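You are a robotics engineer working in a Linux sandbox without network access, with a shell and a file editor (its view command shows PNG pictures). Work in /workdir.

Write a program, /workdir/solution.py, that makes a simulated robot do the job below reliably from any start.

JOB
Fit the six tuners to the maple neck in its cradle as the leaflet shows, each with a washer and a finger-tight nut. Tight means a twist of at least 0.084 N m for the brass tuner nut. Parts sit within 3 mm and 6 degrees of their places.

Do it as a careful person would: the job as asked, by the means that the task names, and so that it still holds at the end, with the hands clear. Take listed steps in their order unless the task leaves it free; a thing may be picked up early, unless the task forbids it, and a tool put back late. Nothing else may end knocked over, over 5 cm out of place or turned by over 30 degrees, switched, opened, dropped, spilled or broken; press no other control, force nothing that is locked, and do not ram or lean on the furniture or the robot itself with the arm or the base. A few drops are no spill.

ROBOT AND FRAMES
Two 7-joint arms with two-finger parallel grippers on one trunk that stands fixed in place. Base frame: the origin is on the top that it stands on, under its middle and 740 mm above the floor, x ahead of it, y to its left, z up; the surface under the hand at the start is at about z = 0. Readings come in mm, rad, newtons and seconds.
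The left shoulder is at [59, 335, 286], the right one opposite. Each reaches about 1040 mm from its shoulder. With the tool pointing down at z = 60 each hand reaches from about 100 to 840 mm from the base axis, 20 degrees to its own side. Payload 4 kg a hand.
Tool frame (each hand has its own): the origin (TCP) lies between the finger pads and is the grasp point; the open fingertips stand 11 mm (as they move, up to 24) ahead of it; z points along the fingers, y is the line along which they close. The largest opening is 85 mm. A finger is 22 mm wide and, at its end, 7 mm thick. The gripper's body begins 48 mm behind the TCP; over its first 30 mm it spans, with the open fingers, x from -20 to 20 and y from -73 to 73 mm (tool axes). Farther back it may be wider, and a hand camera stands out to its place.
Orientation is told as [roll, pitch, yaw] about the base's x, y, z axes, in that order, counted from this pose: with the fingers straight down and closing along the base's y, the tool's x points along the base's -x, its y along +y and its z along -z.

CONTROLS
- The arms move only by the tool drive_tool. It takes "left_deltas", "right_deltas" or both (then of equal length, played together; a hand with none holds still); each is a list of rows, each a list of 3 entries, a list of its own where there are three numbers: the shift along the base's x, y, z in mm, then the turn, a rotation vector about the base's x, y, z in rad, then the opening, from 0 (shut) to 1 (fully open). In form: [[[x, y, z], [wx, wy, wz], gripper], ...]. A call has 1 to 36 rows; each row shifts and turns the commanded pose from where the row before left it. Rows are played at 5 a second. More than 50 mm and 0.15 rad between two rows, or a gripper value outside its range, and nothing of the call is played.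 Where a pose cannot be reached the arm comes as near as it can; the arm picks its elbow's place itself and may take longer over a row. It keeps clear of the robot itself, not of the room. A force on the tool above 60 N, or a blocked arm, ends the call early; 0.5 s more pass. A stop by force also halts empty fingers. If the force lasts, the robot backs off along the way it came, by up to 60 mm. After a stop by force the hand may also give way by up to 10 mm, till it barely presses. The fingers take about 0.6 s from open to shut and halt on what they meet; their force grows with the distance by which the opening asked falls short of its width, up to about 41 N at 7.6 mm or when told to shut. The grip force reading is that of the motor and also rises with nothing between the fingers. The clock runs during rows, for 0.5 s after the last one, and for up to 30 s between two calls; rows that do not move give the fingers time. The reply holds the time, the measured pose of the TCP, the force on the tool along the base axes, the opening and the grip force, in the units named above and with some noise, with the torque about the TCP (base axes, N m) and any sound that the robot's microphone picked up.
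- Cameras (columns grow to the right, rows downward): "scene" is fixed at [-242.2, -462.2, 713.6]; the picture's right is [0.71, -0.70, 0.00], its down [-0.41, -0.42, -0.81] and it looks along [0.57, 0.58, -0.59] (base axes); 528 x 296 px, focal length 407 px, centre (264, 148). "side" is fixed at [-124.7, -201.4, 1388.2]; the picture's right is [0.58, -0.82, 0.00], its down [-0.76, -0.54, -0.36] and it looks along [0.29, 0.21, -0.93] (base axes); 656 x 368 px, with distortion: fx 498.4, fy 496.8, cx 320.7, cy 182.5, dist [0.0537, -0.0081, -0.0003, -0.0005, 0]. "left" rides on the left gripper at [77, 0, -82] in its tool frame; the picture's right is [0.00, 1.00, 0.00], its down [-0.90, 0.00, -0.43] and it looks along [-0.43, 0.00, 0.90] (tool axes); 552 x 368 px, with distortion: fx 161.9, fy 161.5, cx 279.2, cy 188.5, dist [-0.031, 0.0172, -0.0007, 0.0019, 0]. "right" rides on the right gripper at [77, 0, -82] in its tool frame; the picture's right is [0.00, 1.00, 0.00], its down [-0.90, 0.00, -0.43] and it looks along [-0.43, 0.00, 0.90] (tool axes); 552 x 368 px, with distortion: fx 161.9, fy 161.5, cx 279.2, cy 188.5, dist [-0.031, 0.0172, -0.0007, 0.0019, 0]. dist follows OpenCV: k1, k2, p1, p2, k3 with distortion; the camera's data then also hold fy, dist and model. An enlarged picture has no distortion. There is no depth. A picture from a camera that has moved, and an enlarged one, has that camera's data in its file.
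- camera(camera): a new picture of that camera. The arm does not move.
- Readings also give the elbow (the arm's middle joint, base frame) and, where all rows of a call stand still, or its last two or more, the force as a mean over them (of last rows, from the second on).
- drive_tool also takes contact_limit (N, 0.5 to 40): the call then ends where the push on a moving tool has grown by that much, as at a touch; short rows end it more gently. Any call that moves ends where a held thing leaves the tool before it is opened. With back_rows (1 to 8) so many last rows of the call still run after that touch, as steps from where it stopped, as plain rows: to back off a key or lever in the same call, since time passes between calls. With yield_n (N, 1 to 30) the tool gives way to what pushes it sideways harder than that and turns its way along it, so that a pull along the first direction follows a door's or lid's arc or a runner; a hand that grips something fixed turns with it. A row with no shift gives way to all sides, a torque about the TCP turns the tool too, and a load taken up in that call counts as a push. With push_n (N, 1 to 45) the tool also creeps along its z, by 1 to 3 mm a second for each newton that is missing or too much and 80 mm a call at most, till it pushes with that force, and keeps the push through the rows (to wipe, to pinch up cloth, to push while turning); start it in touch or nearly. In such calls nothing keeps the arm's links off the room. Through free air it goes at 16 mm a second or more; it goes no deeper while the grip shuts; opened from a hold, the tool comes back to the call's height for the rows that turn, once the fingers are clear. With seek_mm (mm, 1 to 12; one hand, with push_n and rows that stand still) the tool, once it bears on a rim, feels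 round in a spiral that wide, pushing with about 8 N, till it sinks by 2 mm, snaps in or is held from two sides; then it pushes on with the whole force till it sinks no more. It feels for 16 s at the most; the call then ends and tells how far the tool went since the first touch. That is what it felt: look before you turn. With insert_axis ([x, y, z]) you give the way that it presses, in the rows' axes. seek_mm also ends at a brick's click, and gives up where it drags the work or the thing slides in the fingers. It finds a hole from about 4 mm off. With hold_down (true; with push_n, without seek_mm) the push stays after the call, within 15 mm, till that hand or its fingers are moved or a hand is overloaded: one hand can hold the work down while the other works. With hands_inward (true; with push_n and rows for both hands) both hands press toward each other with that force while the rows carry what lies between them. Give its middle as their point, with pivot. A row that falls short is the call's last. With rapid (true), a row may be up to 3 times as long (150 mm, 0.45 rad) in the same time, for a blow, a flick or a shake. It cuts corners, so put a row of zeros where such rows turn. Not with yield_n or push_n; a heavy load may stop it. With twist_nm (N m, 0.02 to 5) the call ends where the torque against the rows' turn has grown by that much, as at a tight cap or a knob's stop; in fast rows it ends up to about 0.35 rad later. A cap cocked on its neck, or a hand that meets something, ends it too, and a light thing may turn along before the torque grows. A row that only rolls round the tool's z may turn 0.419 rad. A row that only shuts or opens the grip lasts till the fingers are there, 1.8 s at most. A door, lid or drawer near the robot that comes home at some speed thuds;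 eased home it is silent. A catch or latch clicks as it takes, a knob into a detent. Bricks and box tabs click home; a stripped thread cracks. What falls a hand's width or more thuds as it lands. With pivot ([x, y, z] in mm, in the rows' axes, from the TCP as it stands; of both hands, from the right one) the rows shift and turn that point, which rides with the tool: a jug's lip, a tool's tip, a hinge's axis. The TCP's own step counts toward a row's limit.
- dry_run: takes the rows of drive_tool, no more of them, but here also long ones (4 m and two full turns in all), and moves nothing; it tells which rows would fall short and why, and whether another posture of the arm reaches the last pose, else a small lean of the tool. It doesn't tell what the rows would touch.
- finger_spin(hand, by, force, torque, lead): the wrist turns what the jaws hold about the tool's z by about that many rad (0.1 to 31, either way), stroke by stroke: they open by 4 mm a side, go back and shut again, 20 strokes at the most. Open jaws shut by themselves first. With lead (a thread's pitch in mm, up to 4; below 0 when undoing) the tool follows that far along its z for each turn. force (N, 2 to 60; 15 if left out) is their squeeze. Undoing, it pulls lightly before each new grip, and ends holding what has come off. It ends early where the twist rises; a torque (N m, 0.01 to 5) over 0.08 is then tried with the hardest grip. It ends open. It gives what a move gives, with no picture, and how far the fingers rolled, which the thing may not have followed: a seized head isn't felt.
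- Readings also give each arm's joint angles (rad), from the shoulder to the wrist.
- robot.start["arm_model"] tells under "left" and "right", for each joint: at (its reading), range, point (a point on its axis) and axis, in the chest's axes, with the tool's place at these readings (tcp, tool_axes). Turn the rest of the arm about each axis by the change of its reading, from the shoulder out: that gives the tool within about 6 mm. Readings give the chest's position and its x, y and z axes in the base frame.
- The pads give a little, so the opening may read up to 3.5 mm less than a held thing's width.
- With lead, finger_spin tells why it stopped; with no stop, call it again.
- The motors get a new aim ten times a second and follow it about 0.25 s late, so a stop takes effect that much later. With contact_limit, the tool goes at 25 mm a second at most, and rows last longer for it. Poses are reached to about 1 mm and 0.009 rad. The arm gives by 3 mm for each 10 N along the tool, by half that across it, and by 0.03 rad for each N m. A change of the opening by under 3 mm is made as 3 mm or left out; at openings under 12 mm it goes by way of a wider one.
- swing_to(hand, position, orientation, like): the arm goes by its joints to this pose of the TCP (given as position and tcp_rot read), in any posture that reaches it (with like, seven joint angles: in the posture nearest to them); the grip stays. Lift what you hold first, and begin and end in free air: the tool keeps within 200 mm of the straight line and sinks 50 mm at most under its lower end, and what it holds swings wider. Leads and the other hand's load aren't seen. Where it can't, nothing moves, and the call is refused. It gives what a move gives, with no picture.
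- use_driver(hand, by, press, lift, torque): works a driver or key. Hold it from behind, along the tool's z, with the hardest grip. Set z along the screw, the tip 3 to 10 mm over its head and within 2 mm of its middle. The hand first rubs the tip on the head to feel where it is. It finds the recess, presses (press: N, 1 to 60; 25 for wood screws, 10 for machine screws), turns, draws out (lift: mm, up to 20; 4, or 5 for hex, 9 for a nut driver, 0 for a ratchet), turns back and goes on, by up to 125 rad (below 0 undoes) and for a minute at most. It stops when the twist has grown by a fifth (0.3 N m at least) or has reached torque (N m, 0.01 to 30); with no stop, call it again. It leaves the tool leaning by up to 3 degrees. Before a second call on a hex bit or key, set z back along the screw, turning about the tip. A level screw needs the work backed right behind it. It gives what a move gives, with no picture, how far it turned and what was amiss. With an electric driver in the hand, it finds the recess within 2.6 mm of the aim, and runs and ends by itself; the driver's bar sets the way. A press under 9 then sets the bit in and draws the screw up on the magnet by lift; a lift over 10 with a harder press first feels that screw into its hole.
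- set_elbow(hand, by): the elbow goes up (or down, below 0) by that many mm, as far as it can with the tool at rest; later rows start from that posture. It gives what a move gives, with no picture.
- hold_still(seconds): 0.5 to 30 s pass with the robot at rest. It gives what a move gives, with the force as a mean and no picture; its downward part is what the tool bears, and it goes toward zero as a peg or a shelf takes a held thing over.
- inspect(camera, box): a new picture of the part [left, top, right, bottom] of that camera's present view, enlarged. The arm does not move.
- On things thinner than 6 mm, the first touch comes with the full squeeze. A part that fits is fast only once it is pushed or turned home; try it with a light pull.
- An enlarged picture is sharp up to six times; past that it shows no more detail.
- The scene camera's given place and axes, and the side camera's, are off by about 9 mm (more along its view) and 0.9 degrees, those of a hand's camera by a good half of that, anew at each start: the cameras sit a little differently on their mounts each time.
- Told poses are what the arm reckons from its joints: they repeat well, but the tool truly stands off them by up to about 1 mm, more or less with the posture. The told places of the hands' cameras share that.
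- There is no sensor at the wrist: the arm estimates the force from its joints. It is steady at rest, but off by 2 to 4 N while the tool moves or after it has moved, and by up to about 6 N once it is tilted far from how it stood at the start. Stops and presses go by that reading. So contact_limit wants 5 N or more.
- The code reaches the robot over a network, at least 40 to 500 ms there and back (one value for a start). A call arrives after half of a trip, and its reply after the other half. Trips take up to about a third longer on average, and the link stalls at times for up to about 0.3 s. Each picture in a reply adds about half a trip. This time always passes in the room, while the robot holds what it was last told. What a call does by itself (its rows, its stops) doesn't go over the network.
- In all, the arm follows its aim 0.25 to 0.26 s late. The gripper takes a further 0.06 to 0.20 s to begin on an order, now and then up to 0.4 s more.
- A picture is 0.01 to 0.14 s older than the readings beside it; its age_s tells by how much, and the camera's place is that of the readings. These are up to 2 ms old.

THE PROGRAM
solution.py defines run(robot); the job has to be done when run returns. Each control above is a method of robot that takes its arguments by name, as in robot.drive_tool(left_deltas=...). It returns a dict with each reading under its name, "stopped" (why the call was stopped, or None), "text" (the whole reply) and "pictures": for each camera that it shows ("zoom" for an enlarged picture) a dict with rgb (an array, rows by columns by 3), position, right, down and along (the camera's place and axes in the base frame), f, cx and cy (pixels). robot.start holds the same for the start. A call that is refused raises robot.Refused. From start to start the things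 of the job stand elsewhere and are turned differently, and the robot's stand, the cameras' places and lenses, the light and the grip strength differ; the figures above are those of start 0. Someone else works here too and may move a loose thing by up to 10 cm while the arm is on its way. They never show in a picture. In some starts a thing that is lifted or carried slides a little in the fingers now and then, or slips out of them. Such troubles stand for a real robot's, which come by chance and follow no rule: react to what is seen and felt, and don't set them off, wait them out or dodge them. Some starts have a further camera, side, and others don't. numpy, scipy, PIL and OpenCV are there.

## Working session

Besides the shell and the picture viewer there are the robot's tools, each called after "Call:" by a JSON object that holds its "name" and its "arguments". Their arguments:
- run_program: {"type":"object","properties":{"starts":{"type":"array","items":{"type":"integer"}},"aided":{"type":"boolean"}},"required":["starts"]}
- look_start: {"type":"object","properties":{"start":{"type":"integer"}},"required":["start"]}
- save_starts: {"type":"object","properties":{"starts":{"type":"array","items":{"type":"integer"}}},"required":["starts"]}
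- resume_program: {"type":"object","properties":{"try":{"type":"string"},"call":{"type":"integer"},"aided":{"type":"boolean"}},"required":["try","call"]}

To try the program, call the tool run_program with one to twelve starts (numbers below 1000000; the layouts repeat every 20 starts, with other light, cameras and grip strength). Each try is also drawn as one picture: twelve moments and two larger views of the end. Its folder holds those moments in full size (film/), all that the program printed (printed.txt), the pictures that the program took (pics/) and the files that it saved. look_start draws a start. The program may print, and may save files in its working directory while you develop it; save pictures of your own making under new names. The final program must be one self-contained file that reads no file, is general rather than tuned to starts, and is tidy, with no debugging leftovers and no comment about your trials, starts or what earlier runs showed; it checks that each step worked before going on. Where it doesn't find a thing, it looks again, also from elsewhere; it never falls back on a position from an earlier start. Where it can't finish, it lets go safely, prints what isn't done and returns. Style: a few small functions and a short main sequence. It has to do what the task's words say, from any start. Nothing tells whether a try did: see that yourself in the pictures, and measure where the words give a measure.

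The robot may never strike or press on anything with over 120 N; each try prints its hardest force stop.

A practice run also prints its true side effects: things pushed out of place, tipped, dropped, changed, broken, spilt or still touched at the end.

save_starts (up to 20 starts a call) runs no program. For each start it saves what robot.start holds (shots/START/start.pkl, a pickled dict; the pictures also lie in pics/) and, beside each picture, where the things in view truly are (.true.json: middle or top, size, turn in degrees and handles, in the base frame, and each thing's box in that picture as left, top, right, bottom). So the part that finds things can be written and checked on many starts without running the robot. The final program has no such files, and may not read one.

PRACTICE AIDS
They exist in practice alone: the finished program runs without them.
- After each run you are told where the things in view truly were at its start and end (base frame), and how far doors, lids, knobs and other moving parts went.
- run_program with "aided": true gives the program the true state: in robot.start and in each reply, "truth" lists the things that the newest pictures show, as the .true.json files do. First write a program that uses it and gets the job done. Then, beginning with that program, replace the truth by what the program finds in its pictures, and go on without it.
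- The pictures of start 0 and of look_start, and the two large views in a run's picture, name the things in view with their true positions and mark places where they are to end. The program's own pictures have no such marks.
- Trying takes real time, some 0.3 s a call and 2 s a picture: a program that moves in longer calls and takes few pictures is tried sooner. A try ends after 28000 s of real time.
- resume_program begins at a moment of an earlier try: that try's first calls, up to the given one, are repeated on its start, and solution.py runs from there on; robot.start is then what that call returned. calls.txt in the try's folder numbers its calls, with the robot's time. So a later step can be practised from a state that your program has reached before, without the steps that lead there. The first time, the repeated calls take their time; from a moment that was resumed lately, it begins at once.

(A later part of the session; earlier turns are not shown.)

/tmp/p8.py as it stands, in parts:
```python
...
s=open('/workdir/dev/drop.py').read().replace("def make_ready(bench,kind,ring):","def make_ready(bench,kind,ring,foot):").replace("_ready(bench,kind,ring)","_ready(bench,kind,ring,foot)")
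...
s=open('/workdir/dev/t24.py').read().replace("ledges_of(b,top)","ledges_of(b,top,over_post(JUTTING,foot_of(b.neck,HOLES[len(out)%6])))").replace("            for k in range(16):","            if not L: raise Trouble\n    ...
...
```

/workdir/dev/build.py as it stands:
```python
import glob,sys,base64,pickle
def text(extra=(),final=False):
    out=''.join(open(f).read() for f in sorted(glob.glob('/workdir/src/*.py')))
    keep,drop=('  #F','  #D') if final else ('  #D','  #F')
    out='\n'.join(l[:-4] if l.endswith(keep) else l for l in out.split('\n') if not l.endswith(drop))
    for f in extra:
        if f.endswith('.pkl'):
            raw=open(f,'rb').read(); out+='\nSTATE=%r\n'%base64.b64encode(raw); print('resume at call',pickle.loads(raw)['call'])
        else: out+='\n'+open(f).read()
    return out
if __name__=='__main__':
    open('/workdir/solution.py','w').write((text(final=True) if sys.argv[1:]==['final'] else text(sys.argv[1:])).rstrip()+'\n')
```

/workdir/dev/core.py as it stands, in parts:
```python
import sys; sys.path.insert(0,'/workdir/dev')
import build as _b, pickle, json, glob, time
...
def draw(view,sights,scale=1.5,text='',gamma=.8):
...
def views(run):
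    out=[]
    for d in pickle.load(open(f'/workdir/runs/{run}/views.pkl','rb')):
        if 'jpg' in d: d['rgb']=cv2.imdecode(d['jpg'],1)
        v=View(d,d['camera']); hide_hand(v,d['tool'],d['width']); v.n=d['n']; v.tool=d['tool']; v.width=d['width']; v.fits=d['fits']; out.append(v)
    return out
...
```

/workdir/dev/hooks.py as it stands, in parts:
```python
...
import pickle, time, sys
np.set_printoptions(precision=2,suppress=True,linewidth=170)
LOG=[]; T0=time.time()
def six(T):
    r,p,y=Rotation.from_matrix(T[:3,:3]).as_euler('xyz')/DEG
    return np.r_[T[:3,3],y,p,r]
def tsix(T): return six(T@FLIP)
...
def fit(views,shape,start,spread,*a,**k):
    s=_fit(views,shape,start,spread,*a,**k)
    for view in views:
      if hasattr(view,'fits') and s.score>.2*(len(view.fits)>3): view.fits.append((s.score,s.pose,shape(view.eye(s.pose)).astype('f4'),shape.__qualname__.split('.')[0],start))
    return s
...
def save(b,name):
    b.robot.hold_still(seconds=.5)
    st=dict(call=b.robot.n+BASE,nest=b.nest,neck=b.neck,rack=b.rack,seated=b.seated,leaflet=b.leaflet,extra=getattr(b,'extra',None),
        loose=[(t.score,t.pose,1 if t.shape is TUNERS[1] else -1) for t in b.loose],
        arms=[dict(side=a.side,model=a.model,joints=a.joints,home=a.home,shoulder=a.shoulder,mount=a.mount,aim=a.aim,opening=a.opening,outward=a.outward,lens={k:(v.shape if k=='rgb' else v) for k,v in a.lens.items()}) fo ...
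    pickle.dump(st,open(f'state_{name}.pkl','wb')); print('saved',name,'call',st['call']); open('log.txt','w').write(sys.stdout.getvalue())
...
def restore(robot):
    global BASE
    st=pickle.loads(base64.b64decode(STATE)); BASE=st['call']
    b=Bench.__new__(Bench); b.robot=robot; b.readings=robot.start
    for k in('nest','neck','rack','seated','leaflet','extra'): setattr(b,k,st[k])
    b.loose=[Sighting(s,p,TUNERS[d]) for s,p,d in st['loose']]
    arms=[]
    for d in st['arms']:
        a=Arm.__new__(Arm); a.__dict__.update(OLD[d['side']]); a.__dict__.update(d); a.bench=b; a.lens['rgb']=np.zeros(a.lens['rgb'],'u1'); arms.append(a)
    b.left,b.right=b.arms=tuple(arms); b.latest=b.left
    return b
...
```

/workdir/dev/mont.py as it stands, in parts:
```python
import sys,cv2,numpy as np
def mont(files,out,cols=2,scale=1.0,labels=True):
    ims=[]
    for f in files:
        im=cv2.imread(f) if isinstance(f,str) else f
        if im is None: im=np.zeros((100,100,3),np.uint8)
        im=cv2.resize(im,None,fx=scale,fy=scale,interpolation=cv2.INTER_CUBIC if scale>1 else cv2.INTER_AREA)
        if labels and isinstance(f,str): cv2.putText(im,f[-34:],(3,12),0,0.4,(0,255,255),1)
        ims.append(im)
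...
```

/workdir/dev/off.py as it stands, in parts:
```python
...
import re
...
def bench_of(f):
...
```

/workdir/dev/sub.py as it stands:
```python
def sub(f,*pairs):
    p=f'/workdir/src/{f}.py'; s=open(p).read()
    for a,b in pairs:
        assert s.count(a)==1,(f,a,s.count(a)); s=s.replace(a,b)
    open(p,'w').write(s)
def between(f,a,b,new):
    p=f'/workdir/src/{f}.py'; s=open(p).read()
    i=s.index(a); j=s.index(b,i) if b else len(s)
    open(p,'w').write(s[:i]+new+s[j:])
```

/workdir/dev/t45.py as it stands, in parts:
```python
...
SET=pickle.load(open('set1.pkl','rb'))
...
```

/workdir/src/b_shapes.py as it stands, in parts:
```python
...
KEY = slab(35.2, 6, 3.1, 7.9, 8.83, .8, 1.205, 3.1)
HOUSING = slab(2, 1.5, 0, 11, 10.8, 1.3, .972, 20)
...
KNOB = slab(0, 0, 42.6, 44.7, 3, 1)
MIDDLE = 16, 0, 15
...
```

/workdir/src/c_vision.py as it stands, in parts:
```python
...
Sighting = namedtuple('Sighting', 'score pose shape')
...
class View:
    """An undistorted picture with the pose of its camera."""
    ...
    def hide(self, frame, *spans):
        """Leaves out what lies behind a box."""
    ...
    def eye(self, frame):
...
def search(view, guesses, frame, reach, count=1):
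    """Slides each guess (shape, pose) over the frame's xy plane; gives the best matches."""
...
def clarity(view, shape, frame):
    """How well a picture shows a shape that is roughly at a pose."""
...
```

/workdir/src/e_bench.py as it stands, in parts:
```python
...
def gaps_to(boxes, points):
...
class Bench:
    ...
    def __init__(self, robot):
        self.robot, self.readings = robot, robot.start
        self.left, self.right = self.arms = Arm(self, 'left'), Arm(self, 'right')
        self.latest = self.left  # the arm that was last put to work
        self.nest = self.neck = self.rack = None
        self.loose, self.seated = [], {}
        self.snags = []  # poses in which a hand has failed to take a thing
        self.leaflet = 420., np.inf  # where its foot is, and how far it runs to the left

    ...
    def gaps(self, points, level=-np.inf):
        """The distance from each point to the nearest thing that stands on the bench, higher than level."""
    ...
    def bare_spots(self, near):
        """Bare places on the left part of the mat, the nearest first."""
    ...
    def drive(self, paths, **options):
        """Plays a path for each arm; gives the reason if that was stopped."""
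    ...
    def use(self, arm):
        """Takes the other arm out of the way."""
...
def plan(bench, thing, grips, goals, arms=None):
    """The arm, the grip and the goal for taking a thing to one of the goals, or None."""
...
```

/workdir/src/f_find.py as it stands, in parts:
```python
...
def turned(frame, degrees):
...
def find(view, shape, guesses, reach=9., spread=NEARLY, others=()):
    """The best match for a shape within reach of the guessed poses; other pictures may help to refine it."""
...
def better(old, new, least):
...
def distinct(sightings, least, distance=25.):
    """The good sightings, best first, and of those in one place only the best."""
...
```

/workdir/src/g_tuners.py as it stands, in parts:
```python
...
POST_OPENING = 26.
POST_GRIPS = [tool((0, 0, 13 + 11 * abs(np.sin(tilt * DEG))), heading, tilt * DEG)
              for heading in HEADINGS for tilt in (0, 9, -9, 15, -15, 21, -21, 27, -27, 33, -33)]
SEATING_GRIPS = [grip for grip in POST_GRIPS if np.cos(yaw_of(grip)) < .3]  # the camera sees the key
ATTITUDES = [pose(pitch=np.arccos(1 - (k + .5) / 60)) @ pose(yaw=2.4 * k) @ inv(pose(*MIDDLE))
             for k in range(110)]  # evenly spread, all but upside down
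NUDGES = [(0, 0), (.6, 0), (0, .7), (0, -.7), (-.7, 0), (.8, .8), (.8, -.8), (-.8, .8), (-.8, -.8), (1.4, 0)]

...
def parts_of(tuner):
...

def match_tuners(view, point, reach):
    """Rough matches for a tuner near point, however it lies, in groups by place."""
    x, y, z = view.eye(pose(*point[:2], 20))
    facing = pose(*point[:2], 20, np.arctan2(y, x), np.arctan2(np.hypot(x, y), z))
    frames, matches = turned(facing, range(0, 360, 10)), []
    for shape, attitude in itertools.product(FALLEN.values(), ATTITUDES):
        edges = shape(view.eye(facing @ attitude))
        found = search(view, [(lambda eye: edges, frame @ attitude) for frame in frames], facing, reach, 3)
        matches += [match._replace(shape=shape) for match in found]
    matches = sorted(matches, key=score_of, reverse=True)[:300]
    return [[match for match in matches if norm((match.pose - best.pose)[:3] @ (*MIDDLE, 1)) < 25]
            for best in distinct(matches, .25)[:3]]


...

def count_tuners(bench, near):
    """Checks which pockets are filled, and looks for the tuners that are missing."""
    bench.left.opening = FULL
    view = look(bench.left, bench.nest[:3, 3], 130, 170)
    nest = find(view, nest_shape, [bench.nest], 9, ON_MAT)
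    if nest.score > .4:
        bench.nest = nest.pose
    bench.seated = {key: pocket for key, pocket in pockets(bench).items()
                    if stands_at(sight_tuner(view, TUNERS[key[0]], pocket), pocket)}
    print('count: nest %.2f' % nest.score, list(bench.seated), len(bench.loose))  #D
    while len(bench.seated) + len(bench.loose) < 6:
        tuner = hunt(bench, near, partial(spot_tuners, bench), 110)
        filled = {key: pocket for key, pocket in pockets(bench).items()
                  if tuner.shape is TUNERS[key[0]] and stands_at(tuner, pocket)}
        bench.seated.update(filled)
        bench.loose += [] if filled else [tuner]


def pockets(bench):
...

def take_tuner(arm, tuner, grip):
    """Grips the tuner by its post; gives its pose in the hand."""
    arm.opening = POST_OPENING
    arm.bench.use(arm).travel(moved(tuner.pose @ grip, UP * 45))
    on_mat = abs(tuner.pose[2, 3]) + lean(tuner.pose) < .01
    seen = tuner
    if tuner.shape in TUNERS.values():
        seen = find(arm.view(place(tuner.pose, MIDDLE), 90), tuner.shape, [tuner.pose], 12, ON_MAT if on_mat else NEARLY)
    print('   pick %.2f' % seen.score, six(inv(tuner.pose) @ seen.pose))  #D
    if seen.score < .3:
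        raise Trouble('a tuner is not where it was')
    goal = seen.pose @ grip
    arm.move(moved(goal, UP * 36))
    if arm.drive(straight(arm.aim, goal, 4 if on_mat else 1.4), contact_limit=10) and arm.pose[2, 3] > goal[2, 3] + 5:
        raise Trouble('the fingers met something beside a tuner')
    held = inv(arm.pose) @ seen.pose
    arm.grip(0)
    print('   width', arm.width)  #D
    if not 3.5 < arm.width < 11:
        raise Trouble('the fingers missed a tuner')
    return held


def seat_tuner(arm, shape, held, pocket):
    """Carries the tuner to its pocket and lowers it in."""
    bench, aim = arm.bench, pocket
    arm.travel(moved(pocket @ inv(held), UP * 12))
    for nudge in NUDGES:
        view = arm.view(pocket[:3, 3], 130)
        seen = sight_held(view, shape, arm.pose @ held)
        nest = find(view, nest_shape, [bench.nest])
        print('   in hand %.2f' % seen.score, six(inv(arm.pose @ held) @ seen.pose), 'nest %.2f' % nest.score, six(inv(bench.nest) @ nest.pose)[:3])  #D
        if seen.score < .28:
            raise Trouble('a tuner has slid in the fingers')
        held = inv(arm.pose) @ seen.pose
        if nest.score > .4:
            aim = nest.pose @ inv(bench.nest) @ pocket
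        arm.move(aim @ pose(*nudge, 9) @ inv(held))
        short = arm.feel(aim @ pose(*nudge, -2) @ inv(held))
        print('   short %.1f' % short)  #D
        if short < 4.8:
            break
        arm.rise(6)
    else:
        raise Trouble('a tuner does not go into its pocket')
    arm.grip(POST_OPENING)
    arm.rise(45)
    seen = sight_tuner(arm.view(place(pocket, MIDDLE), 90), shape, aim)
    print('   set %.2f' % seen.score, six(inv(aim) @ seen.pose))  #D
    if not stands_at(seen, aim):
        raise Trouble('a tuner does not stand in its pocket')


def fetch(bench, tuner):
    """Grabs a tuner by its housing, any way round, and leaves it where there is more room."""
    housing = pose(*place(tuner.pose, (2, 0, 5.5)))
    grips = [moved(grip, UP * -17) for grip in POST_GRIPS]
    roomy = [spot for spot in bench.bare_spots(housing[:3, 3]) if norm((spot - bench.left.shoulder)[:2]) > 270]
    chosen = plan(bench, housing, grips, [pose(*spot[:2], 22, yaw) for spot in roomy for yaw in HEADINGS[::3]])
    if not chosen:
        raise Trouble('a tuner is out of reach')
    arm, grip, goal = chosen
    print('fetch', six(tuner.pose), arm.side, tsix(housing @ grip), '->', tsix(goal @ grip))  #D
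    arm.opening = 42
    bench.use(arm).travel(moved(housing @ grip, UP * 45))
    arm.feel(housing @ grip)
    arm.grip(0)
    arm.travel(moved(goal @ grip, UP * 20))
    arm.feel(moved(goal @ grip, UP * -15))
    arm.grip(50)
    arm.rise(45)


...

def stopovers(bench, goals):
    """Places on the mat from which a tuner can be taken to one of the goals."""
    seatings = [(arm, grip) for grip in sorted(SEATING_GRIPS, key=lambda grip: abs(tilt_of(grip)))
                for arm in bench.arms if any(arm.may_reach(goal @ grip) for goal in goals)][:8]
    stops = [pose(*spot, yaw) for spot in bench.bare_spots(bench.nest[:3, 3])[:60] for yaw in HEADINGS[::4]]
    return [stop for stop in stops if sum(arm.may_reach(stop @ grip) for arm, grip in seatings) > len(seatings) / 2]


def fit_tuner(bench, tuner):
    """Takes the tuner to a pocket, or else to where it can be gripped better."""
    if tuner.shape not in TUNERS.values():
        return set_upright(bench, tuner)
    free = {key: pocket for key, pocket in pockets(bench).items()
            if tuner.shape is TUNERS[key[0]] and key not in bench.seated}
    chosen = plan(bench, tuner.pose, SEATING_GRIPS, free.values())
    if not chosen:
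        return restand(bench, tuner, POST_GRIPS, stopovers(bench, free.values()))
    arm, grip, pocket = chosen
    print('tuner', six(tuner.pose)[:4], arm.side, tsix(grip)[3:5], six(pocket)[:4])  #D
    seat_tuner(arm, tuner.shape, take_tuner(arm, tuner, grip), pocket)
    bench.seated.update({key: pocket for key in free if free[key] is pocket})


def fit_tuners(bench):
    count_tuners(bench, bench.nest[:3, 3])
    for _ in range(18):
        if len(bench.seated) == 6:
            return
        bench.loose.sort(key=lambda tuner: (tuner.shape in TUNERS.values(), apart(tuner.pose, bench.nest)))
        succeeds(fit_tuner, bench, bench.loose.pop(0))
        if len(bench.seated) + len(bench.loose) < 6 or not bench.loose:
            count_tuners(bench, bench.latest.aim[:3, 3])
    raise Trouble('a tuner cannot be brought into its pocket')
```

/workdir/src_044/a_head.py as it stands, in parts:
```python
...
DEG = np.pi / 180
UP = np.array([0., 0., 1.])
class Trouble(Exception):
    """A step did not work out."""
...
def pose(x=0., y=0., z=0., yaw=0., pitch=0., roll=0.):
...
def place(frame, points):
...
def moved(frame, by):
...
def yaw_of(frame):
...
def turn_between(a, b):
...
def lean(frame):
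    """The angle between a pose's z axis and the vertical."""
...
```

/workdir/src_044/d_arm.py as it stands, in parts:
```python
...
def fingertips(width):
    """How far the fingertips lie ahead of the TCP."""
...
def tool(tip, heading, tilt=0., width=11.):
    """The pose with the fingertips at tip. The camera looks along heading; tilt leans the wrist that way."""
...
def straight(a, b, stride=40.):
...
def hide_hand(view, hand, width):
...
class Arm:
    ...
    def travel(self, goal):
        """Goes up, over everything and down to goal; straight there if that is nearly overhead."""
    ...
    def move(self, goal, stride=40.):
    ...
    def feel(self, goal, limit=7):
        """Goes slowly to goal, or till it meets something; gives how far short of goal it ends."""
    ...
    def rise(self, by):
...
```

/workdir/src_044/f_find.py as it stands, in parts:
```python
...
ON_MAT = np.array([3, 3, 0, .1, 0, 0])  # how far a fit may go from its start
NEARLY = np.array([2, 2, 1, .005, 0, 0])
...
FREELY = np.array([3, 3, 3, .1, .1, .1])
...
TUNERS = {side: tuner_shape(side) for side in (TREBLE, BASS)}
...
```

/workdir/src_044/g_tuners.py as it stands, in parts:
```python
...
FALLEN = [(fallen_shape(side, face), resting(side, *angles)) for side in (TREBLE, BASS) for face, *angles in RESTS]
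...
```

```bash
cd /workdir; cat > /tmp/ed3.py <<'E'
import sys; sys.path.insert(0,'/workdir/dev')
from sub import *
between('g_tuners','def match_tuners(','def count_tuners(','''def underside(tuner):
    """The point right under a tuner's middle, as low as its lowest part."""
    lowest = place(parts_of(tuner)[0][0], np.concatenate([KEY, HOUSING, KNOB]))[:, 2].min()
    return np.r_[place(tuner.pose, MIDDLE)[:2], lowest]


def match_tuners(view, point, reach):
    """Yields rough matches for a tuner near point, however it lies, in groups by place and the best first."""
    x, y, z = view.eye(pose(*point[:2], 20))
    facing = pose(*point[:2], 20, np.arctan2(y, x), np.arctan2(np.hypot(x, y), z))
    frames, matches = turned(facing, range(0, 360, 10)), []
    for shape, attitude in itertools.product(FALLEN.values(), ATTITUDES):
        edges = shape(view.eye(facing @ attitude))
        found = search(view, [(lambda eye: edges, frame @ attitude) for frame in frames], facing, reach, 3)
        matches += [match._replace(shape=shape) for match in found if match.score > .25]
    matches.sort(key=score_of, reverse=True)
    while matches:
        here = [norm((match.pose - matches[0].pose) @ (*MIDDLE, 1)) < 30 for match in matches]
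        yield list(itertools.compress(matches, here))
        matches = list(itertools.compress(matches, np.logical_not(here)))


def refine_tuner(views, match):
    """Fits a match in the first picture, and takes its height from the others."""
    seen = fit(views[:1], match.shape, match.pose, LOOSELY, 2)
    if len(views) == 1:
        return seen
    middle = place(seen.pose, MIDDLE)
    ray = views[0].camera[:3, 3] - middle
    starts = [moved(seen.pose, ray * (z - middle[2]) / ray[2]) for z in range(4, 56, 3)]
    start = max(starts, key=lambda start: sum(clarity(view, seen.shape, start) for view in views[1:]))
    seen = fit(views, seen.shape, start, LOOSELY, 2)
    return seen._replace(score=seen.score * (underside(seen)[2] > -4 and lean(seen.pose) < 150 * DEG))


def if_standing(views, tuner):
    """Fits a tuner anew if it stands, or nearly so."""
    shape, (x, y, z) = TUNERS[SIDES[tuner.shape]], tuner.pose[:3, 3]
    if lean(tuner.pose) < 7 * DEG and z < 2.5:
        return fit(views, shape, pose(x, y, 0, yaw_of(tuner.pose)), ON_MAT)
    return fit(views, shape, tuner.pose, FREELY) if lean(tuner.pose) < 25 * DEG else tuner


def spot_tuners(bench, views, point, reach):
    """Tuners near point that are not yet known."""
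    known = bench.loose + [Sighting(1, pocket, TUNERS[key[0]]) for key, pocket in bench.seated.items()]
    for view, tuner in itertools.product(views, known):
        for frame, low, high in parts_of(tuner):
            view.hide(frame, *zip(low - 1.5, high + 1.5))
    groups = itertools.islice(match_tuners(views[0], point, reach), 3)
    found = [refine_tuner(views, match) for group in groups for match in group[:8 * len(views)]]
    return [if_standing(views, tuner) for tuner in distinct(found, .5)]


''')
between('g_tuners','def take_tuner(','def seat_tuner(','''def clear_grips(bench, tuner, grips, opening):
    """The grips, not tried before, in which the open fingers get down to a tuner and meet nothing."""
    profile = (0, 0), (7, 0), (0, 9), (14, 11), (0, 20), (14, 24), (0, 36), (28, 42)  # outward and back from the tip
    fingers = [(x, side * (opening / 2 + y), fingertips(opening) - back)
               for x in (-11, -4, 4, 11) for side in (-1, 1) for y, back in profile]

    def is_clear(hand):
        points = place(hand, fingers)
        way = np.concatenate([points + UP * z for z in range(0, 36, 7)])
        room = min(points[:, 2].min(), bench.gaps(points).min(), gaps_to(parts_of(tuner), way).min())
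        return room > .5 and all(norm((hand - old)[:3, 3]) + 25 * norm(turn_between(hand, old)) > 14 for old in bench.tried)

    return [grip for grip in grips if is_clear(tuner.pose @ grip)]


def take_tuner(arm, tuner, grip, opening):
    """Picks a tuner up; gives its pose in the hand."""
    arm.bench.tried.append(tuner.pose @ grip)
    arm.opening = opening
    arm.bench.use(arm).travel(moved(tuner.pose @ grip, UP * 45))
    on_mat = abs(tuner.pose[2, 3]) + lean(tuner.pose) < .01
    seen = find(arm.view(place(tuner.pose, MIDDLE), 90 if on_mat else 150), tuner.shape, [tuner.pose], 12, ON_MAT if on_mat else NEARLY)
    print('   pick %.2f' % seen.score, six(inv(tuner.pose) @ seen.pose))  #D
    if seen.score < .3:
        raise Trouble('a tuner is not where it was')
    goal = seen.pose @ grip
    arm.move(moved(goal, UP * 36))
    if arm.drive(straight(arm.aim, goal, 4 if on_mat else 1.4), contact_limit=10) and arm.pose[2, 3] > goal[2, 3] + 4:
        raise Trouble('the fingers met something beside a tuner')
    held = inv(arm.pose) @ seen.pose
    arm.grip(0)
    print('   width', arm.width)  #D
    if not 2 < arm.width < opening - 5:
        raise Trouble('the fingers missed a tuner')
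    return held


''')
between('g_tuners','def fetch(','def stopovers(','''def relocate(bench, tuner, grips, goals, opening=POST_OPENING):
    """Sets a tuner down at one of the goals on the mat; tells whether there is a way to do that."""
    chosen = plan(bench, tuner.pose, clear_grips(bench, tuner, grips, opening), goals)
    if not chosen:
        return False
    arm, grip, goal = chosen
    print('relocate', opening, six(tuner.pose), arm.side, tsix(tuner.pose @ grip), '->', tsix(goal @ grip))  #D
    aim = goal @ inv(take_tuner(arm, tuner, grip, opening))
    arm.travel(moved(aim, UP * 14))
    arm.feel(moved(aim, UP * -8))
    arm.grip(opening + 8)
    arm.rise(45)
    return True


def fetch(bench, tuner):
    """Grips a tuner wherever the fingers find room, and leaves it where the hand can move more freely."""
    spots = sorted(bench.bare_spots(tuner.pose[:3, 3]), key=lambda spot: abs(norm(spot - bench.left.shoulder) - 500) // 70)
    goals = [pose(*spot, yaw) @ moved(tuner.pose, -underside(tuner)) for spot in spots[:40] for yaw in HEADINGS[3::3]]
    frame = parts_of(tuner)[0][0]
    for depth, (point, across, opening) in itertools.product((7, 3), HOLDS):
        hands = [tool(place(frame, point) + UP * (11 * abs(np.sin(tilt)) - depth), heading, tilt)
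                 for heading in HEADINGS for tilt in np.arange(-36, 37, 12) * DEG]
        grips = [inv(tuner.pose) @ hand for hand in hands if norm(hand[:3, 1] @ frame[:3, :3] * across) > .95]
        if relocate(bench, tuner, grips, goals, opening):
            return
    bench.tried.clear()
    raise Trouble('a tuner is out of reach')


def set_upright(bench, tuner):
    """Takes a fallen tuner across its post, and tips it up till it drops onto its base."""
    post = tuner.pose[:3, 2]
    bearing = np.arctan2(post[1], post[0])
    grips = [inv(tuner.pose) @ tool(place(tuner.pose, (0, 0, 16 + 11 * np.cos(tilt))) + UP * (11 * np.sin(tilt) - depth),
                                    bearing + np.pi * (way < 0), way * tilt)
             for depth in (8, 5) for tilt in np.arange(0, 61, 10) * DEG for way in (1, -1)]
    tipped = pose(pitch=15 * DEG - lean(tuner.pose)) @ pose(yaw=-bearing) @ tuner.pose
    tipped[:3, 3] = UP * 3
    spots = bench.bare_spots(tuner.pose[:3, 3])
    return relocate(bench, tuner, grips, [pose(*spot, bearing + yaw) @ tipped for spot in spots[::2] for yaw in HEADINGS[::2]])


''')
between('g_tuners','def fit_tuner(','def fit_tuners(','''def fit_tuner(bench, tuner):
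    """Takes the tuner to a pocket, or else to where it can be gripped better."""
    if tuner.shape in FALLEN.values():
        return set_upright(bench, tuner) or fetch(bench, tuner)
    free = {key: pocket for key, pocket in pockets(bench).items()
            if tuner.shape is TUNERS[key[0]] and key not in bench.seated}
    chosen = plan(bench, tuner.pose, clear_grips(bench, tuner, SEATING_GRIPS, POST_OPENING), free.values())
    if not chosen:
        return relocate(bench, tuner, POST_GRIPS, stopovers(bench, free.values())) or fetch(bench, tuner)
    arm, grip, pocket = chosen
    print('tuner', six(tuner.pose)[:4], arm.side, tsix(grip)[3:5], six(pocket)[:4])  #D
    seat_tuner(arm, tuner.shape, take_tuner(arm, tuner, grip, POST_OPENING), pocket)
    bench.seated.update({key: pocket for key in free if free[key] is pocket})


''')
sub('g_tuners',("partial(spot_tuners, bench), 110)","partial(spot_tuners, bench), 180)"),("for _ in range(18):","for _ in range(30):"),
 ("NUDGES = ","""HOLDS = [  # post, key and housing: a point on each, the axes along which the jaws may close on it, their opening
    ((0, 0, 28), (1, 1, 0), 20), ((35, 6, 5.5), (0, 0, 1), 17), ((2, 1.5, 5.5), (0, 1, 0), 32), ((35, 6, 5.5), (0, 1, 0), 32)]
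NUDGES = """))
sub('e_bench',("self.snags = []  # poses in which a hand has failed to take a thing","self.tried = []  # poses in which a hand has gone for a tuner"))
E
python3 /tmp/ed3.py; sed -i "s/b.left,b.right=b.arms=tuple(arms); b.latest=b.left/b.left,b.right=b.arms=tuple(arms); b.latest=b.left; b.tried=[]/; s/1 if t.shape is TUNERS\[1\] else -1/SIDES[t.shape]/" dev/hooks.py
sed -i "s/^np.set_printoptions/import warnings; warnings.simplefilter('ignore')\nnp.set_printoptions/" dev/hooks.py
cd dev; cat > t46.py <<'E'
from off import *
import sys
from t45 import SET,mk,centre
import t45
def small(d,s):
    d=dict(d); im=cv2.imdecode(d['jpg'],1); d['rgb']=cv2.resize(im,None,fx=s,fy=s,interpolation=cv2.INTER_AREA)
    for k in('f','cx','cy'): d[k]=d[k]*s
    v=View(d,d['camera']); hide_hand(v,d['tool'],d['width']); v.n=d['n']; return v
def fake(b,tuner,grips,goals,opening=POST_OPENING):
    t=time.time(); g=clear_grips(b,tuner,grips,opening); c=plan(b,tuner.pose,g,goals)
    print('    relocate',opening,len(g),'/',len(grips),c and (c[0].side,tsix(tuner.pose@c[1]).round(),tsix(c[2]@c[1]).round()),'%.1f s'%(time.time()-t)); return bool(c)
import off; off.relocate=fake; import core; core.relocate=fake
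for i in map(int,sys.argv[1:]):
    o=SET[i]; b,st=bench_of(f"/workdir/runs/{o['run']}/state_get_ready.pkl"); t=time.time()
    S=spot_tuners(b,[small(d,.6) for d in o['close']],o['point'],20)
    tr=o['truth'][0]; print(i,tr['name'][:4],tr['centre'],tr['tilt'],[(round(s.score,2),SIDES[s.shape],place(s.pose,(17.6,3.7*SIDES[s.shape],22.3)).round(),round(lean(s.pose)/DEG)) for s in S],'%.0f s'%(time.time()-t))
    if S and S[0].shape in FALLEN.values():
        set_upright(b,S[0])
        try: fetch(b,S[0])
        except Trouble as e: print(e)
    elif S: print('    clear',len(clear_grips(b,S[0],SEATING_GRIPS,26)),len(SEATING_GRIPS))
E
(python3 t46.py 0 31 34 39 86 > /tmp/a5 2>&1 &  python3 t46.py 92 116 85 33 111 30 > /tmp/a7 2>&1; wait); cut -c1-220 /tmp/a5 /tmp/a7 | sed 's/np.float64//g; s/array//g'
```

```text
0 bass [259.0, 306.0, 16.0] 110 [((0.61), -1, ([258., 305.,  15.]), 115)] 5 s
    relocate 26.0 0 / 28 None 0.0 s
    relocate 20 10 / 42 ('left', ([278., 316.,  27.,  75.,  24.,   0.]), ([386., 468.,  29., 120.,  24.,  -0.])) 0.0 s
31 bass [285.0, 776.0, 7.0] 107 [((0.51), 1, ([288., 807.,  19.]), 68)] 5 s
    relocate 26.0 28 / 28 ('left', ([271., 812.,  38., -95.,   0.,  -0.]), ([280., 779.,  39., -65.,  53.,   0.])) 0.2 s
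    relocate 20 28 / 28 ('left', ([271., 813.,  40.,  90.,  -0.,   0.]), ([228., 784.,  39., 135.,   0.,   0.])) 0.0 s
34 treb [247.0, 401.0, 13.0] 90 [((0.57), 1, ([246., 401.,  11.]), 95)] 5 s
    relocate 26.0 14 / 28 ('left', ([ 264.,  395.,   27., -134.,  -10.,    0.]), ([ 253.,  383.,   37., -104.,   70.,   -0.])) 0.1 s
    relocate 20 0 / 42 None 0.0 s
    relocate 17 42 / 42 ('left', ([229., 394.,  34., 135., -24.,   0.]), ([367., 386.,  36., 180., -24.,   0.])) 0.0 s
39 treb [213.0, 300.0, 46.0] 90 [] 5 s
86 bass [108.0, 672.0, 13.0] 90 [((0.54), -1, ([109., 673.,  16.]), 84)] 5 s
    relocate 26.0 0 / 28 None 0.0 s
    relocate 20 2 / 28 ('left', ([103., 691.,  32., 180.,  24.,   0.]), ([  54.,  731.,   31., -135.,   24.,    0.])) 0.0 s
92 treb [340.0, 764.0, 13.0] 90 [((0.52), 1, ([342., 764.,  19.]), 84)] 5 s
    relocate 26.0 28 / 28 ('left', ([325., 760.,  28.,  85.,  -0.,   0.]), ([329., 783.,  35., 145.,  69.,  -0.])) 0.2 s
    relocate 20 22 / 28 ('left', ([ 325.,  759.,   29., -105.,   -0.,    0.]), ([302., 728.,  30., -60.,  -0.,   0.])) 0.0 s
116 bass [230.0, 562.0, 28.0] 110 [((0.55), -1, ([230., 561.,  27.]), 114)] 5 s
    relocate 26.0 0 / 28 None 0.0 s
    relocate 20 0 / 28 None 0.0 s
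    relocate 17 0 / 0 None 0.0 s
    relocate 32 0 / 0 None 0.0 s
    relocate 32 0 / 0 None 0.0 s
    relocate 20 0 / 28 None 0.0 s
    relocate 17 0 / 0 None 0.0 s
    relocate 32 0 / 0 None 0.0 s
    relocate 32 0 / 0 None 0.0 s
a tuner is out of reach
85 bass [10.0, 768.0, 27.0] 12 [((0.62), -1, ([ 10., 769.,  27.]), 12)] 5 s
    clear 165 165
33 treb [225.0, 280.0, 41.0] 2 [((0.49), 1, ([227., 279.,  40.]), 11)] 5 s
    clear 165 165
111 treb [126.0, 593.0, 42.0] 0 [((0.68), 1, ([126., 593.,  42.]), 0)] 5 s
    clear 165 165
30 treb [19.0, 612.0, 22.0] 0 [((0.65), 1, ([ 19., 611.,  22.]), 0)] 5 s
    clear 165 165
```

```bash
cd /workdir; cat > /tmp/ed4.py <<'E'
import sys; sys.path.insert(0,'/workdir/dev')
from sub import *
sub('g_tuners',("(k + .5) / 60))","(k + .5) / 110))"),("for k in range(110)]","for k in range(200)]"),
("def match_tuners(view, point, reach):","def match_tuners(view, point, reach, attitudes):"),
("itertools.product(FALLEN.values(), ATTITUDES)","itertools.product(FALLEN.values(), attitudes)"),
("""    groups = itertools.islice(match_tuners(views[0], point, reach), 3)
    found = [refine_tuner(views, match) for group in groups for match in group[:8 * len(views)]]
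    return [if_standing(views, tuner) for tuner in distinct(found, .5)]
""","""    if len(views) == 1:
        groups = itertools.islice(match_tuners(views[0], point, reach, ATTITUDES[::2]), 3)
        return distinct([refine_tuner(views, match) for group in groups for match in group[:8]], .48)
    found = [refine_tuner(views, match) for match in next(match_tuners(views[0], point, reach, ATTITUDES), [])[:40]]
    for _ in range(2):
        for seen in distinct(found, .4, 0)[:3]:
            found += [refine_tuner(views, seen._replace(pose=seen.pose @ jiggle)) for jiggle in JIGGLES]
    return [if_standing(views, tuner) for tuner in distinct(found, .5)]
"""),
("HOLDS = [","JIGGLES = [pose(*MIDDLE, *turn) @ inv(pose(*MIDDLE)) for turn in .17 * np.r_[np.eye(3), -np.eye(3)]]\nHOLDS = ["),
("for depth, (point, across, opening) in itertools.product((7, 3), HOLDS):","for depth, square, (point, across, opening) in itertools.product((7, 3), (.96, .8), HOLDS):"),
("* across) > .95]","* across) > square]"))
E
python3 /tmp/ed4.py; cd dev; (python3 t46.py 0 31 34 39 86 > /tmp/a5 2>&1 &  python3 t46.py 92 116 85 33 111 30 > /tmp/a7 2>&1; wait); cut -c1-220 /tmp/a5 /tmp/a7 | grep -v None| sed 's/np.float64//g; s/array//g'
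```

```text
0 bass [259.0, 306.0, 16.0] 110 [((0.61), -1, ([258., 305.,  15.]), 115)] 12 s
    relocate 20 10 / 28 ('left', ([278., 316.,  27.,  75.,  24.,  -0.]), ([386., 468.,  29., 120.,  24.,   0.])) 0.0 s
31 bass [285.0, 776.0, 7.0] 107 [((0.62), -1, ([286., 776.,   6.]), 112)] 13 s
    relocate 26.0 14 / 28 ('left', ([267., 765.,  27.,  85., -20.,   0.]), ([263., 786.,  34., 175.,  77.,  -0.])) 0.5 s
    relocate 17 46 / 56 ('left', ([305., 790.,  30., -15.,   0.,   0.]), ([256., 805.,  33.,  30.,  -0.,   0.])) 0.0 s
34 treb [247.0, 401.0, 13.0] 90 [((0.58), 1, ([246., 401.,  11.]), 95)] 13 s
    relocate 26.0 14 / 28 ('left', ([ 264.,  395.,   27., -134.,  -10.,    0.]), ([ 253.,  383.,   37., -104.,   70.,    0.])) 0.1 s
    relocate 17 28 / 28 ('left', ([229., 394.,  34., 135., -24.,   0.]), ([367., 386.,  36., 180., -24.,   0.])) 0.0 s
39 treb [213.0, 300.0, 46.0] 90 [((0.53), 1, ([212., 299.,  45.]), 93)] 12 s
    relocate 26.0 14 / 28 ('right', ([207., 300.,  47., -61.,  -0.,  -0.]), ([305., 402.,  33., -61.,  78.,   0.])) 0.6 s
    relocate 20 24 / 42 ('right', ([207., 301.,  45., 105.,  -0.,  -0.]), ([317., 265.,  25., 150.,  -0.,   0.])) 0.5 s
86 bass [108.0, 672.0, 13.0] 90 [((0.55), -1, ([109., 673.,  16.]), 83)] 13 s
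    relocate 20 2 / 28 ('left', ([103., 691.,  32., 180.,  24.,   0.]), ([  54.,  731.,   31., -135.,   24.,    0.])) 0.0 s
92 treb [340.0, 764.0, 13.0] 90 [((0.55), 1, ([342., 766.,  12.]), 99)] 12 s
    relocate 26.0 14 / 28 ('left', ([324., 760.,  28.,  85., -10.,   0.]), ([325., 786.,  35., 145.,  74.,  -0.])) 0.3 s
    relocate 17 28 / 28 ('left', ([360., 781.,  35.,  -0.,  -0.,  -0.]), ([299., 768.,  34.,  90.,  -0.,   0.])) 0.1 s
116 bass [230.0, 562.0, 28.0] 110 [((0.63), -1, ([230., 561.,  28.]), 114)] 12 s
    relocate 17 40 / 56 ('left', ([223., 540.,  54., -75.,   0.,  -0.]), ([342., 563.,  41., -30.,   0.,  -0.])) 0.0 s
85 bass [10.0, 768.0, 27.0] 12 [((0.62), -1, ([ 10., 769.,  27.]), 12)] 12 s
    clear 165 165
33 treb [225.0, 280.0, 41.0] 2 [((0.49), 1, ([227., 280.,  40.]), 10)] 12 s
    clear 165 165
111 treb [126.0, 593.0, 42.0] 0 [((0.57), 1, ([126., 594.,  42.]), 3)] 13 s
    clear 165 165
30 treb [19.0, 612.0, 22.0] 0 [((0.65), 1, ([ 19., 611.,  22.]), 0)] 13 s
    clear 165 165
```

```bash
cd /workdir; for s in 5 14; do echo == $s; awk '/saved fit_tuners/{f=1} f' runs/044_start$s/log.txt | grep -v "^    \[\|UNWIND" | cut -c1-175 | head -32; done; python3 - <<'E'
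import cv2,glob,sys
sys.path.insert(0,'dev')
from mont import mont
ims=[]
for s in (5,14):
    f=sorted(glob.glob(f'runs/044_start{s}/film/*')); print([a.split('/')[-1] for a in f][-4:])
E
```

```text
== 5
saved fit_tuners call 295
   again 0.83 0.88 [463.15 201.6   14.5   -0.21   0.     0.  ]
neck 0.82 [463.12 201.59  15.    -0.28   0.     0.  ] 0.83 [463.1  201.57  15.03  -0.26  -0.26   0.06]
   grips [  0.  -23.5   3.6 -90.   10.    0. ] [  -0.   -440.     14.89   90.     -0.      0.  ]
   nest 0.73 [-0.03 -0.08  0.41  0.01  0.    0.  ]
   neck near 0.88 [ 0.22 -0.   -0.17  0.02  0.    0.  ]
   widths 73.3 53.3
Setback: neck dropped on purpose by right at [46. -9. 85.].
# 319 670.7
   set 0.36 0.12 [ 0.31  0.18  0.49  0.29 -0.01  0.31]
   again 0.33 0.28 [318.04 236.84  14.5   -0.85   0.     0.  ]
   again 0.37 0.29 [257.5  247.5   44.91   0.73   7.23  -0.43]
   again 0.35 0.29 [256.18 247.37  50.74   0.02   0.25  -5.99]
Setback: the neck is not to be seen.
# 338 702.8
   set 0.34 0.20 [ 0.49  0.1   1.42  0.51 -0.21  0.37]
   again 0.34 0.23 [259.61 207.24  61.37   0.4    8.91  -0.76]
   again 0.36 0.29 [257.23 247.88  44.72   0.59   3.18  -3.28]
   again 0.34 0.28 [258.08 247.4   45.37   0.58   7.56  -1.71]
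Setback: the neck is not to be seen.
# 357 727.7
   set 0.35 0.17 [ 0.2  -0.22  1.2   0.14  0.32  0.34]
   again 0.35 0.30 [256.35 247.44  52.01   0.14   1.28  -7.11]
   again 0.36 0.26 [257.25 247.96  42.99  -0.16  -3.7   -1.  ]
   again 0.33 0.25 [256.91 248.52  48.73  -1.21   0.67  -8.31]
Setback: the neck is not to be seen.
# 374 750.6
   set 0.34 0.18 [-0.04 -0.04  0.78  0.19  0.4   0.45]
   again 0.36 0.30 [258.5  246.89  46.47   1.68   5.05  -1.76]
   again 0.34 0.29 [257.34 248.06  42.28  -0.06  -5.77   2.92]
   again 0.36 0.26 [256.31 248.02  50.62   0.19  -1.42  -7.41]
Setback: the neck is not to be seen.
== 14
saved fit_tuners call 219
   again 0.88 0.91 [382.78 635.23  14.5   -1.3    0.     0.  ]
neck 0.88 [382.88 634.51  15.    -1.28   0.     0.  ] 0.87 [382.89 634.44  15.37  -1.28  -0.01  -0.01]
   grips [ -0.  -21.    1.9 -90.   -0.    0. ] [  -0.   -440.     14.89  -90.     -0.      0.  ]
   nest 0.78 [ 0.69  0.3   0.41 -0.04  0.    0.  ]
   neck near 0.91 [ 0.19  0.49 -0.22  0.01  0.    0.  ]
   widths 73.2 53.2
Setback: neck dropped on purpose by left at [91. 17. 85.].
# 243 397.9
   set 0.32 0.31 [ 0.55  0.    1.54  0.44 -0.53 -0.23]
   again 0.77 0.90 [241.13 613.6   33.24  -0.2    1.53  -0.71]
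neck 0.24 [242.03 612.39  15.    -0.03   0.     0.  ] 0.84 [241.25 612.33  33.13  -0.23   0.69  -0.57]
   grips [ -0.  -21.    1.9 -90.   -0.    0. ] [  -0.   -440.     14.89  -90.     -0.      0.  ]
   nest 0.70 [ 0.66  0.07  0.47 -0.13  0.    0.  ]
   neck near 0.90 [-0.02  0.88 -0.34  0.04  0.   -0.  ]
Setback: the fingers met something beside the neck.
# 278 466.1
   set 0.38 0.25 [ 0.82  0.5   0.02  0.27  0.02 -0.11]
   again 0.78 0.89 [241.13 613.67  33.57  -0.19   1.11  -1.06]
neck 0.25 [243.13 613.03  15.    -0.79   0.     0.  ] 0.87 [240.91 612.56  33.06  -0.15   0.96  -0.56]
   grips [ -0.  -21.    1.9 -90.   -0.    0. ] [  -0.   -440.     14.89  -90.     -0.      0.  ]
   nest 0.70 [ 0.76  0.54  0.47 -0.06  0.    0.  ]
   neck near 0.89 [ 0.39  0.66  0.01 -0.02  0.    0.  ]
Setback: the fingers met something beside the neck.
# 310 526.9
   set 0.38 0.13 [ 0.36  0.29 -0.45  0.38  0.01 -0.16]
   again 0.79 0.90 [241.33 613.6   33.21  -0.13   0.88  -0.65]
neck 0.24 [240.66 612.88  15.     0.17   0.     0.  ] 0.84 [241.17 612.55  32.89  -0.2    1.38  -0.66]
   grips [ -0.  -21.    1.9 -90.   -0.    0. ] [  -0.   -440.     14.89  -90.     -0.      0.  ]
   nest 0.70 [ 0.64  0.2   0.45 -0.13  0.    0.  ]
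   neck near 0.90 [ 0.32  0.37  0.04  0.05  0.   -0.  ]
Setback: the fingers met something beside the neck.
['08_385s.png', '09_513s.png', '10_636s.png', '11_781s.png']
['08_312s.png', '09_438s.png', '10_545s.png', '11_676s.png']
```

```bash
cd /workdir/dev; python3 - <<'E'
from core import *
ims=[]
for run,lo,hi in (('044_start5',320,336),('044_start14',244,275)):
    vs=[v for v in views(run) if lo<=v.n<=hi]; print([v.n for v in vs])
    ims+=[draw(v,[],1.,run[4:]+' #%d'%v.n) for v in vs[:3]]
mont(ims,'/workdir/view/a.png',3,1)
E
```

```text
[326, 328, 330, 332, 334, 336]
[254, 258, 260, 262, 264, 267, 275]
```

View /workdir/view/a.png

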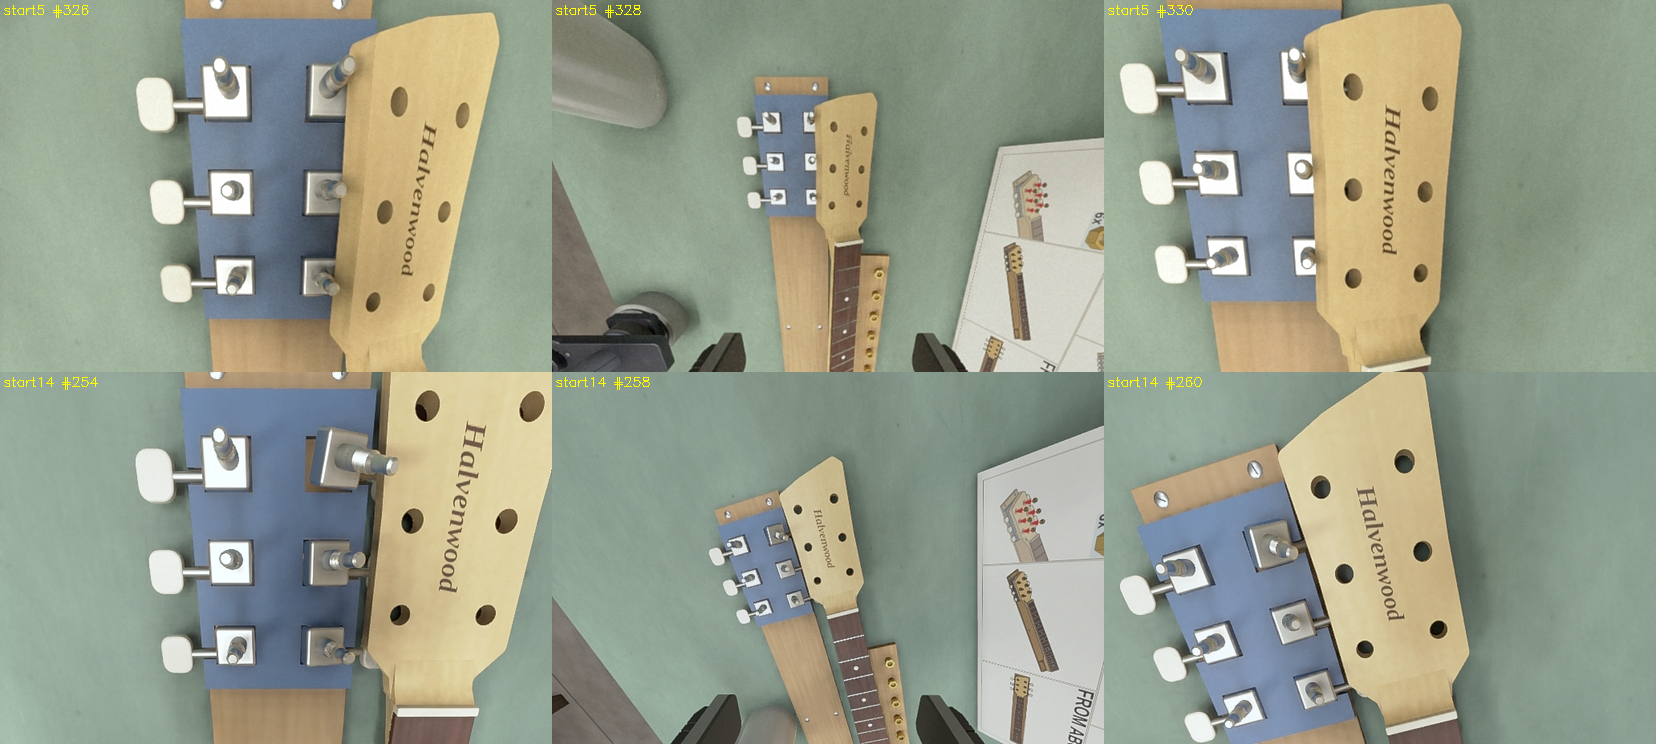

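```bash
cd /workdir; ls dev/e*.py; grep -l "tilt" dev/e*.py; for f in dev/e1[0-9].py; do echo "-- $f"; head -4 $f | cut -c1-200; done
```

```text
dev/e1.py
dev/e10.py
dev/e11.py
dev/e12.py
dev/e13.py
dev/e14.py
dev/e15.py
dev/e2.py
dev/e3.py
dev/e4.py
dev/e5.py
dev/e6.py
dev/e7.py
dev/e8.py
dev/e9.py
dev/e10.py
dev/e11.py
dev/e15.py
dev/e8.py
-- dev/e10.py
def main(robot):
    global VERBOSE
    b=restore(robot); VERBOSE=False
    for a in b.arms: a.aim=a.pose; a.opening=max(a.width,12)
-- dev/e11.py
def main(robot):
    b=Bench(robot)
    for step in (get_ready,fit_tuners,fit_neck):
        if not succeeds(step,b): print('Not done',step.__name__); return
-- dev/e12.py
def main(robot):
    b=restore(robot); a=b.left
    for x in b.arms: x.aim=x.pose
    W=np.array([300,640,1.6]); H=np.pi
-- dev/e13.py
def main(robot):
    b=restore(robot)
    for x in b.arms: x.aim=x.pose
    succeeds(fit_rings,b,WASHERS)
-- dev/e14.py
def main(robot):
    b=restore(robot); a=b.left
    for x in b.arms: x.aim=x.pose
    W=np.array([300,640,0.]); H=np.pi*1.25
-- dev/e15.py
def main(robot):
    b=restore(robot); a=b.left
    for x in b.arms: x.aim=x.pose
    W=np.array([300,640,0.])
```

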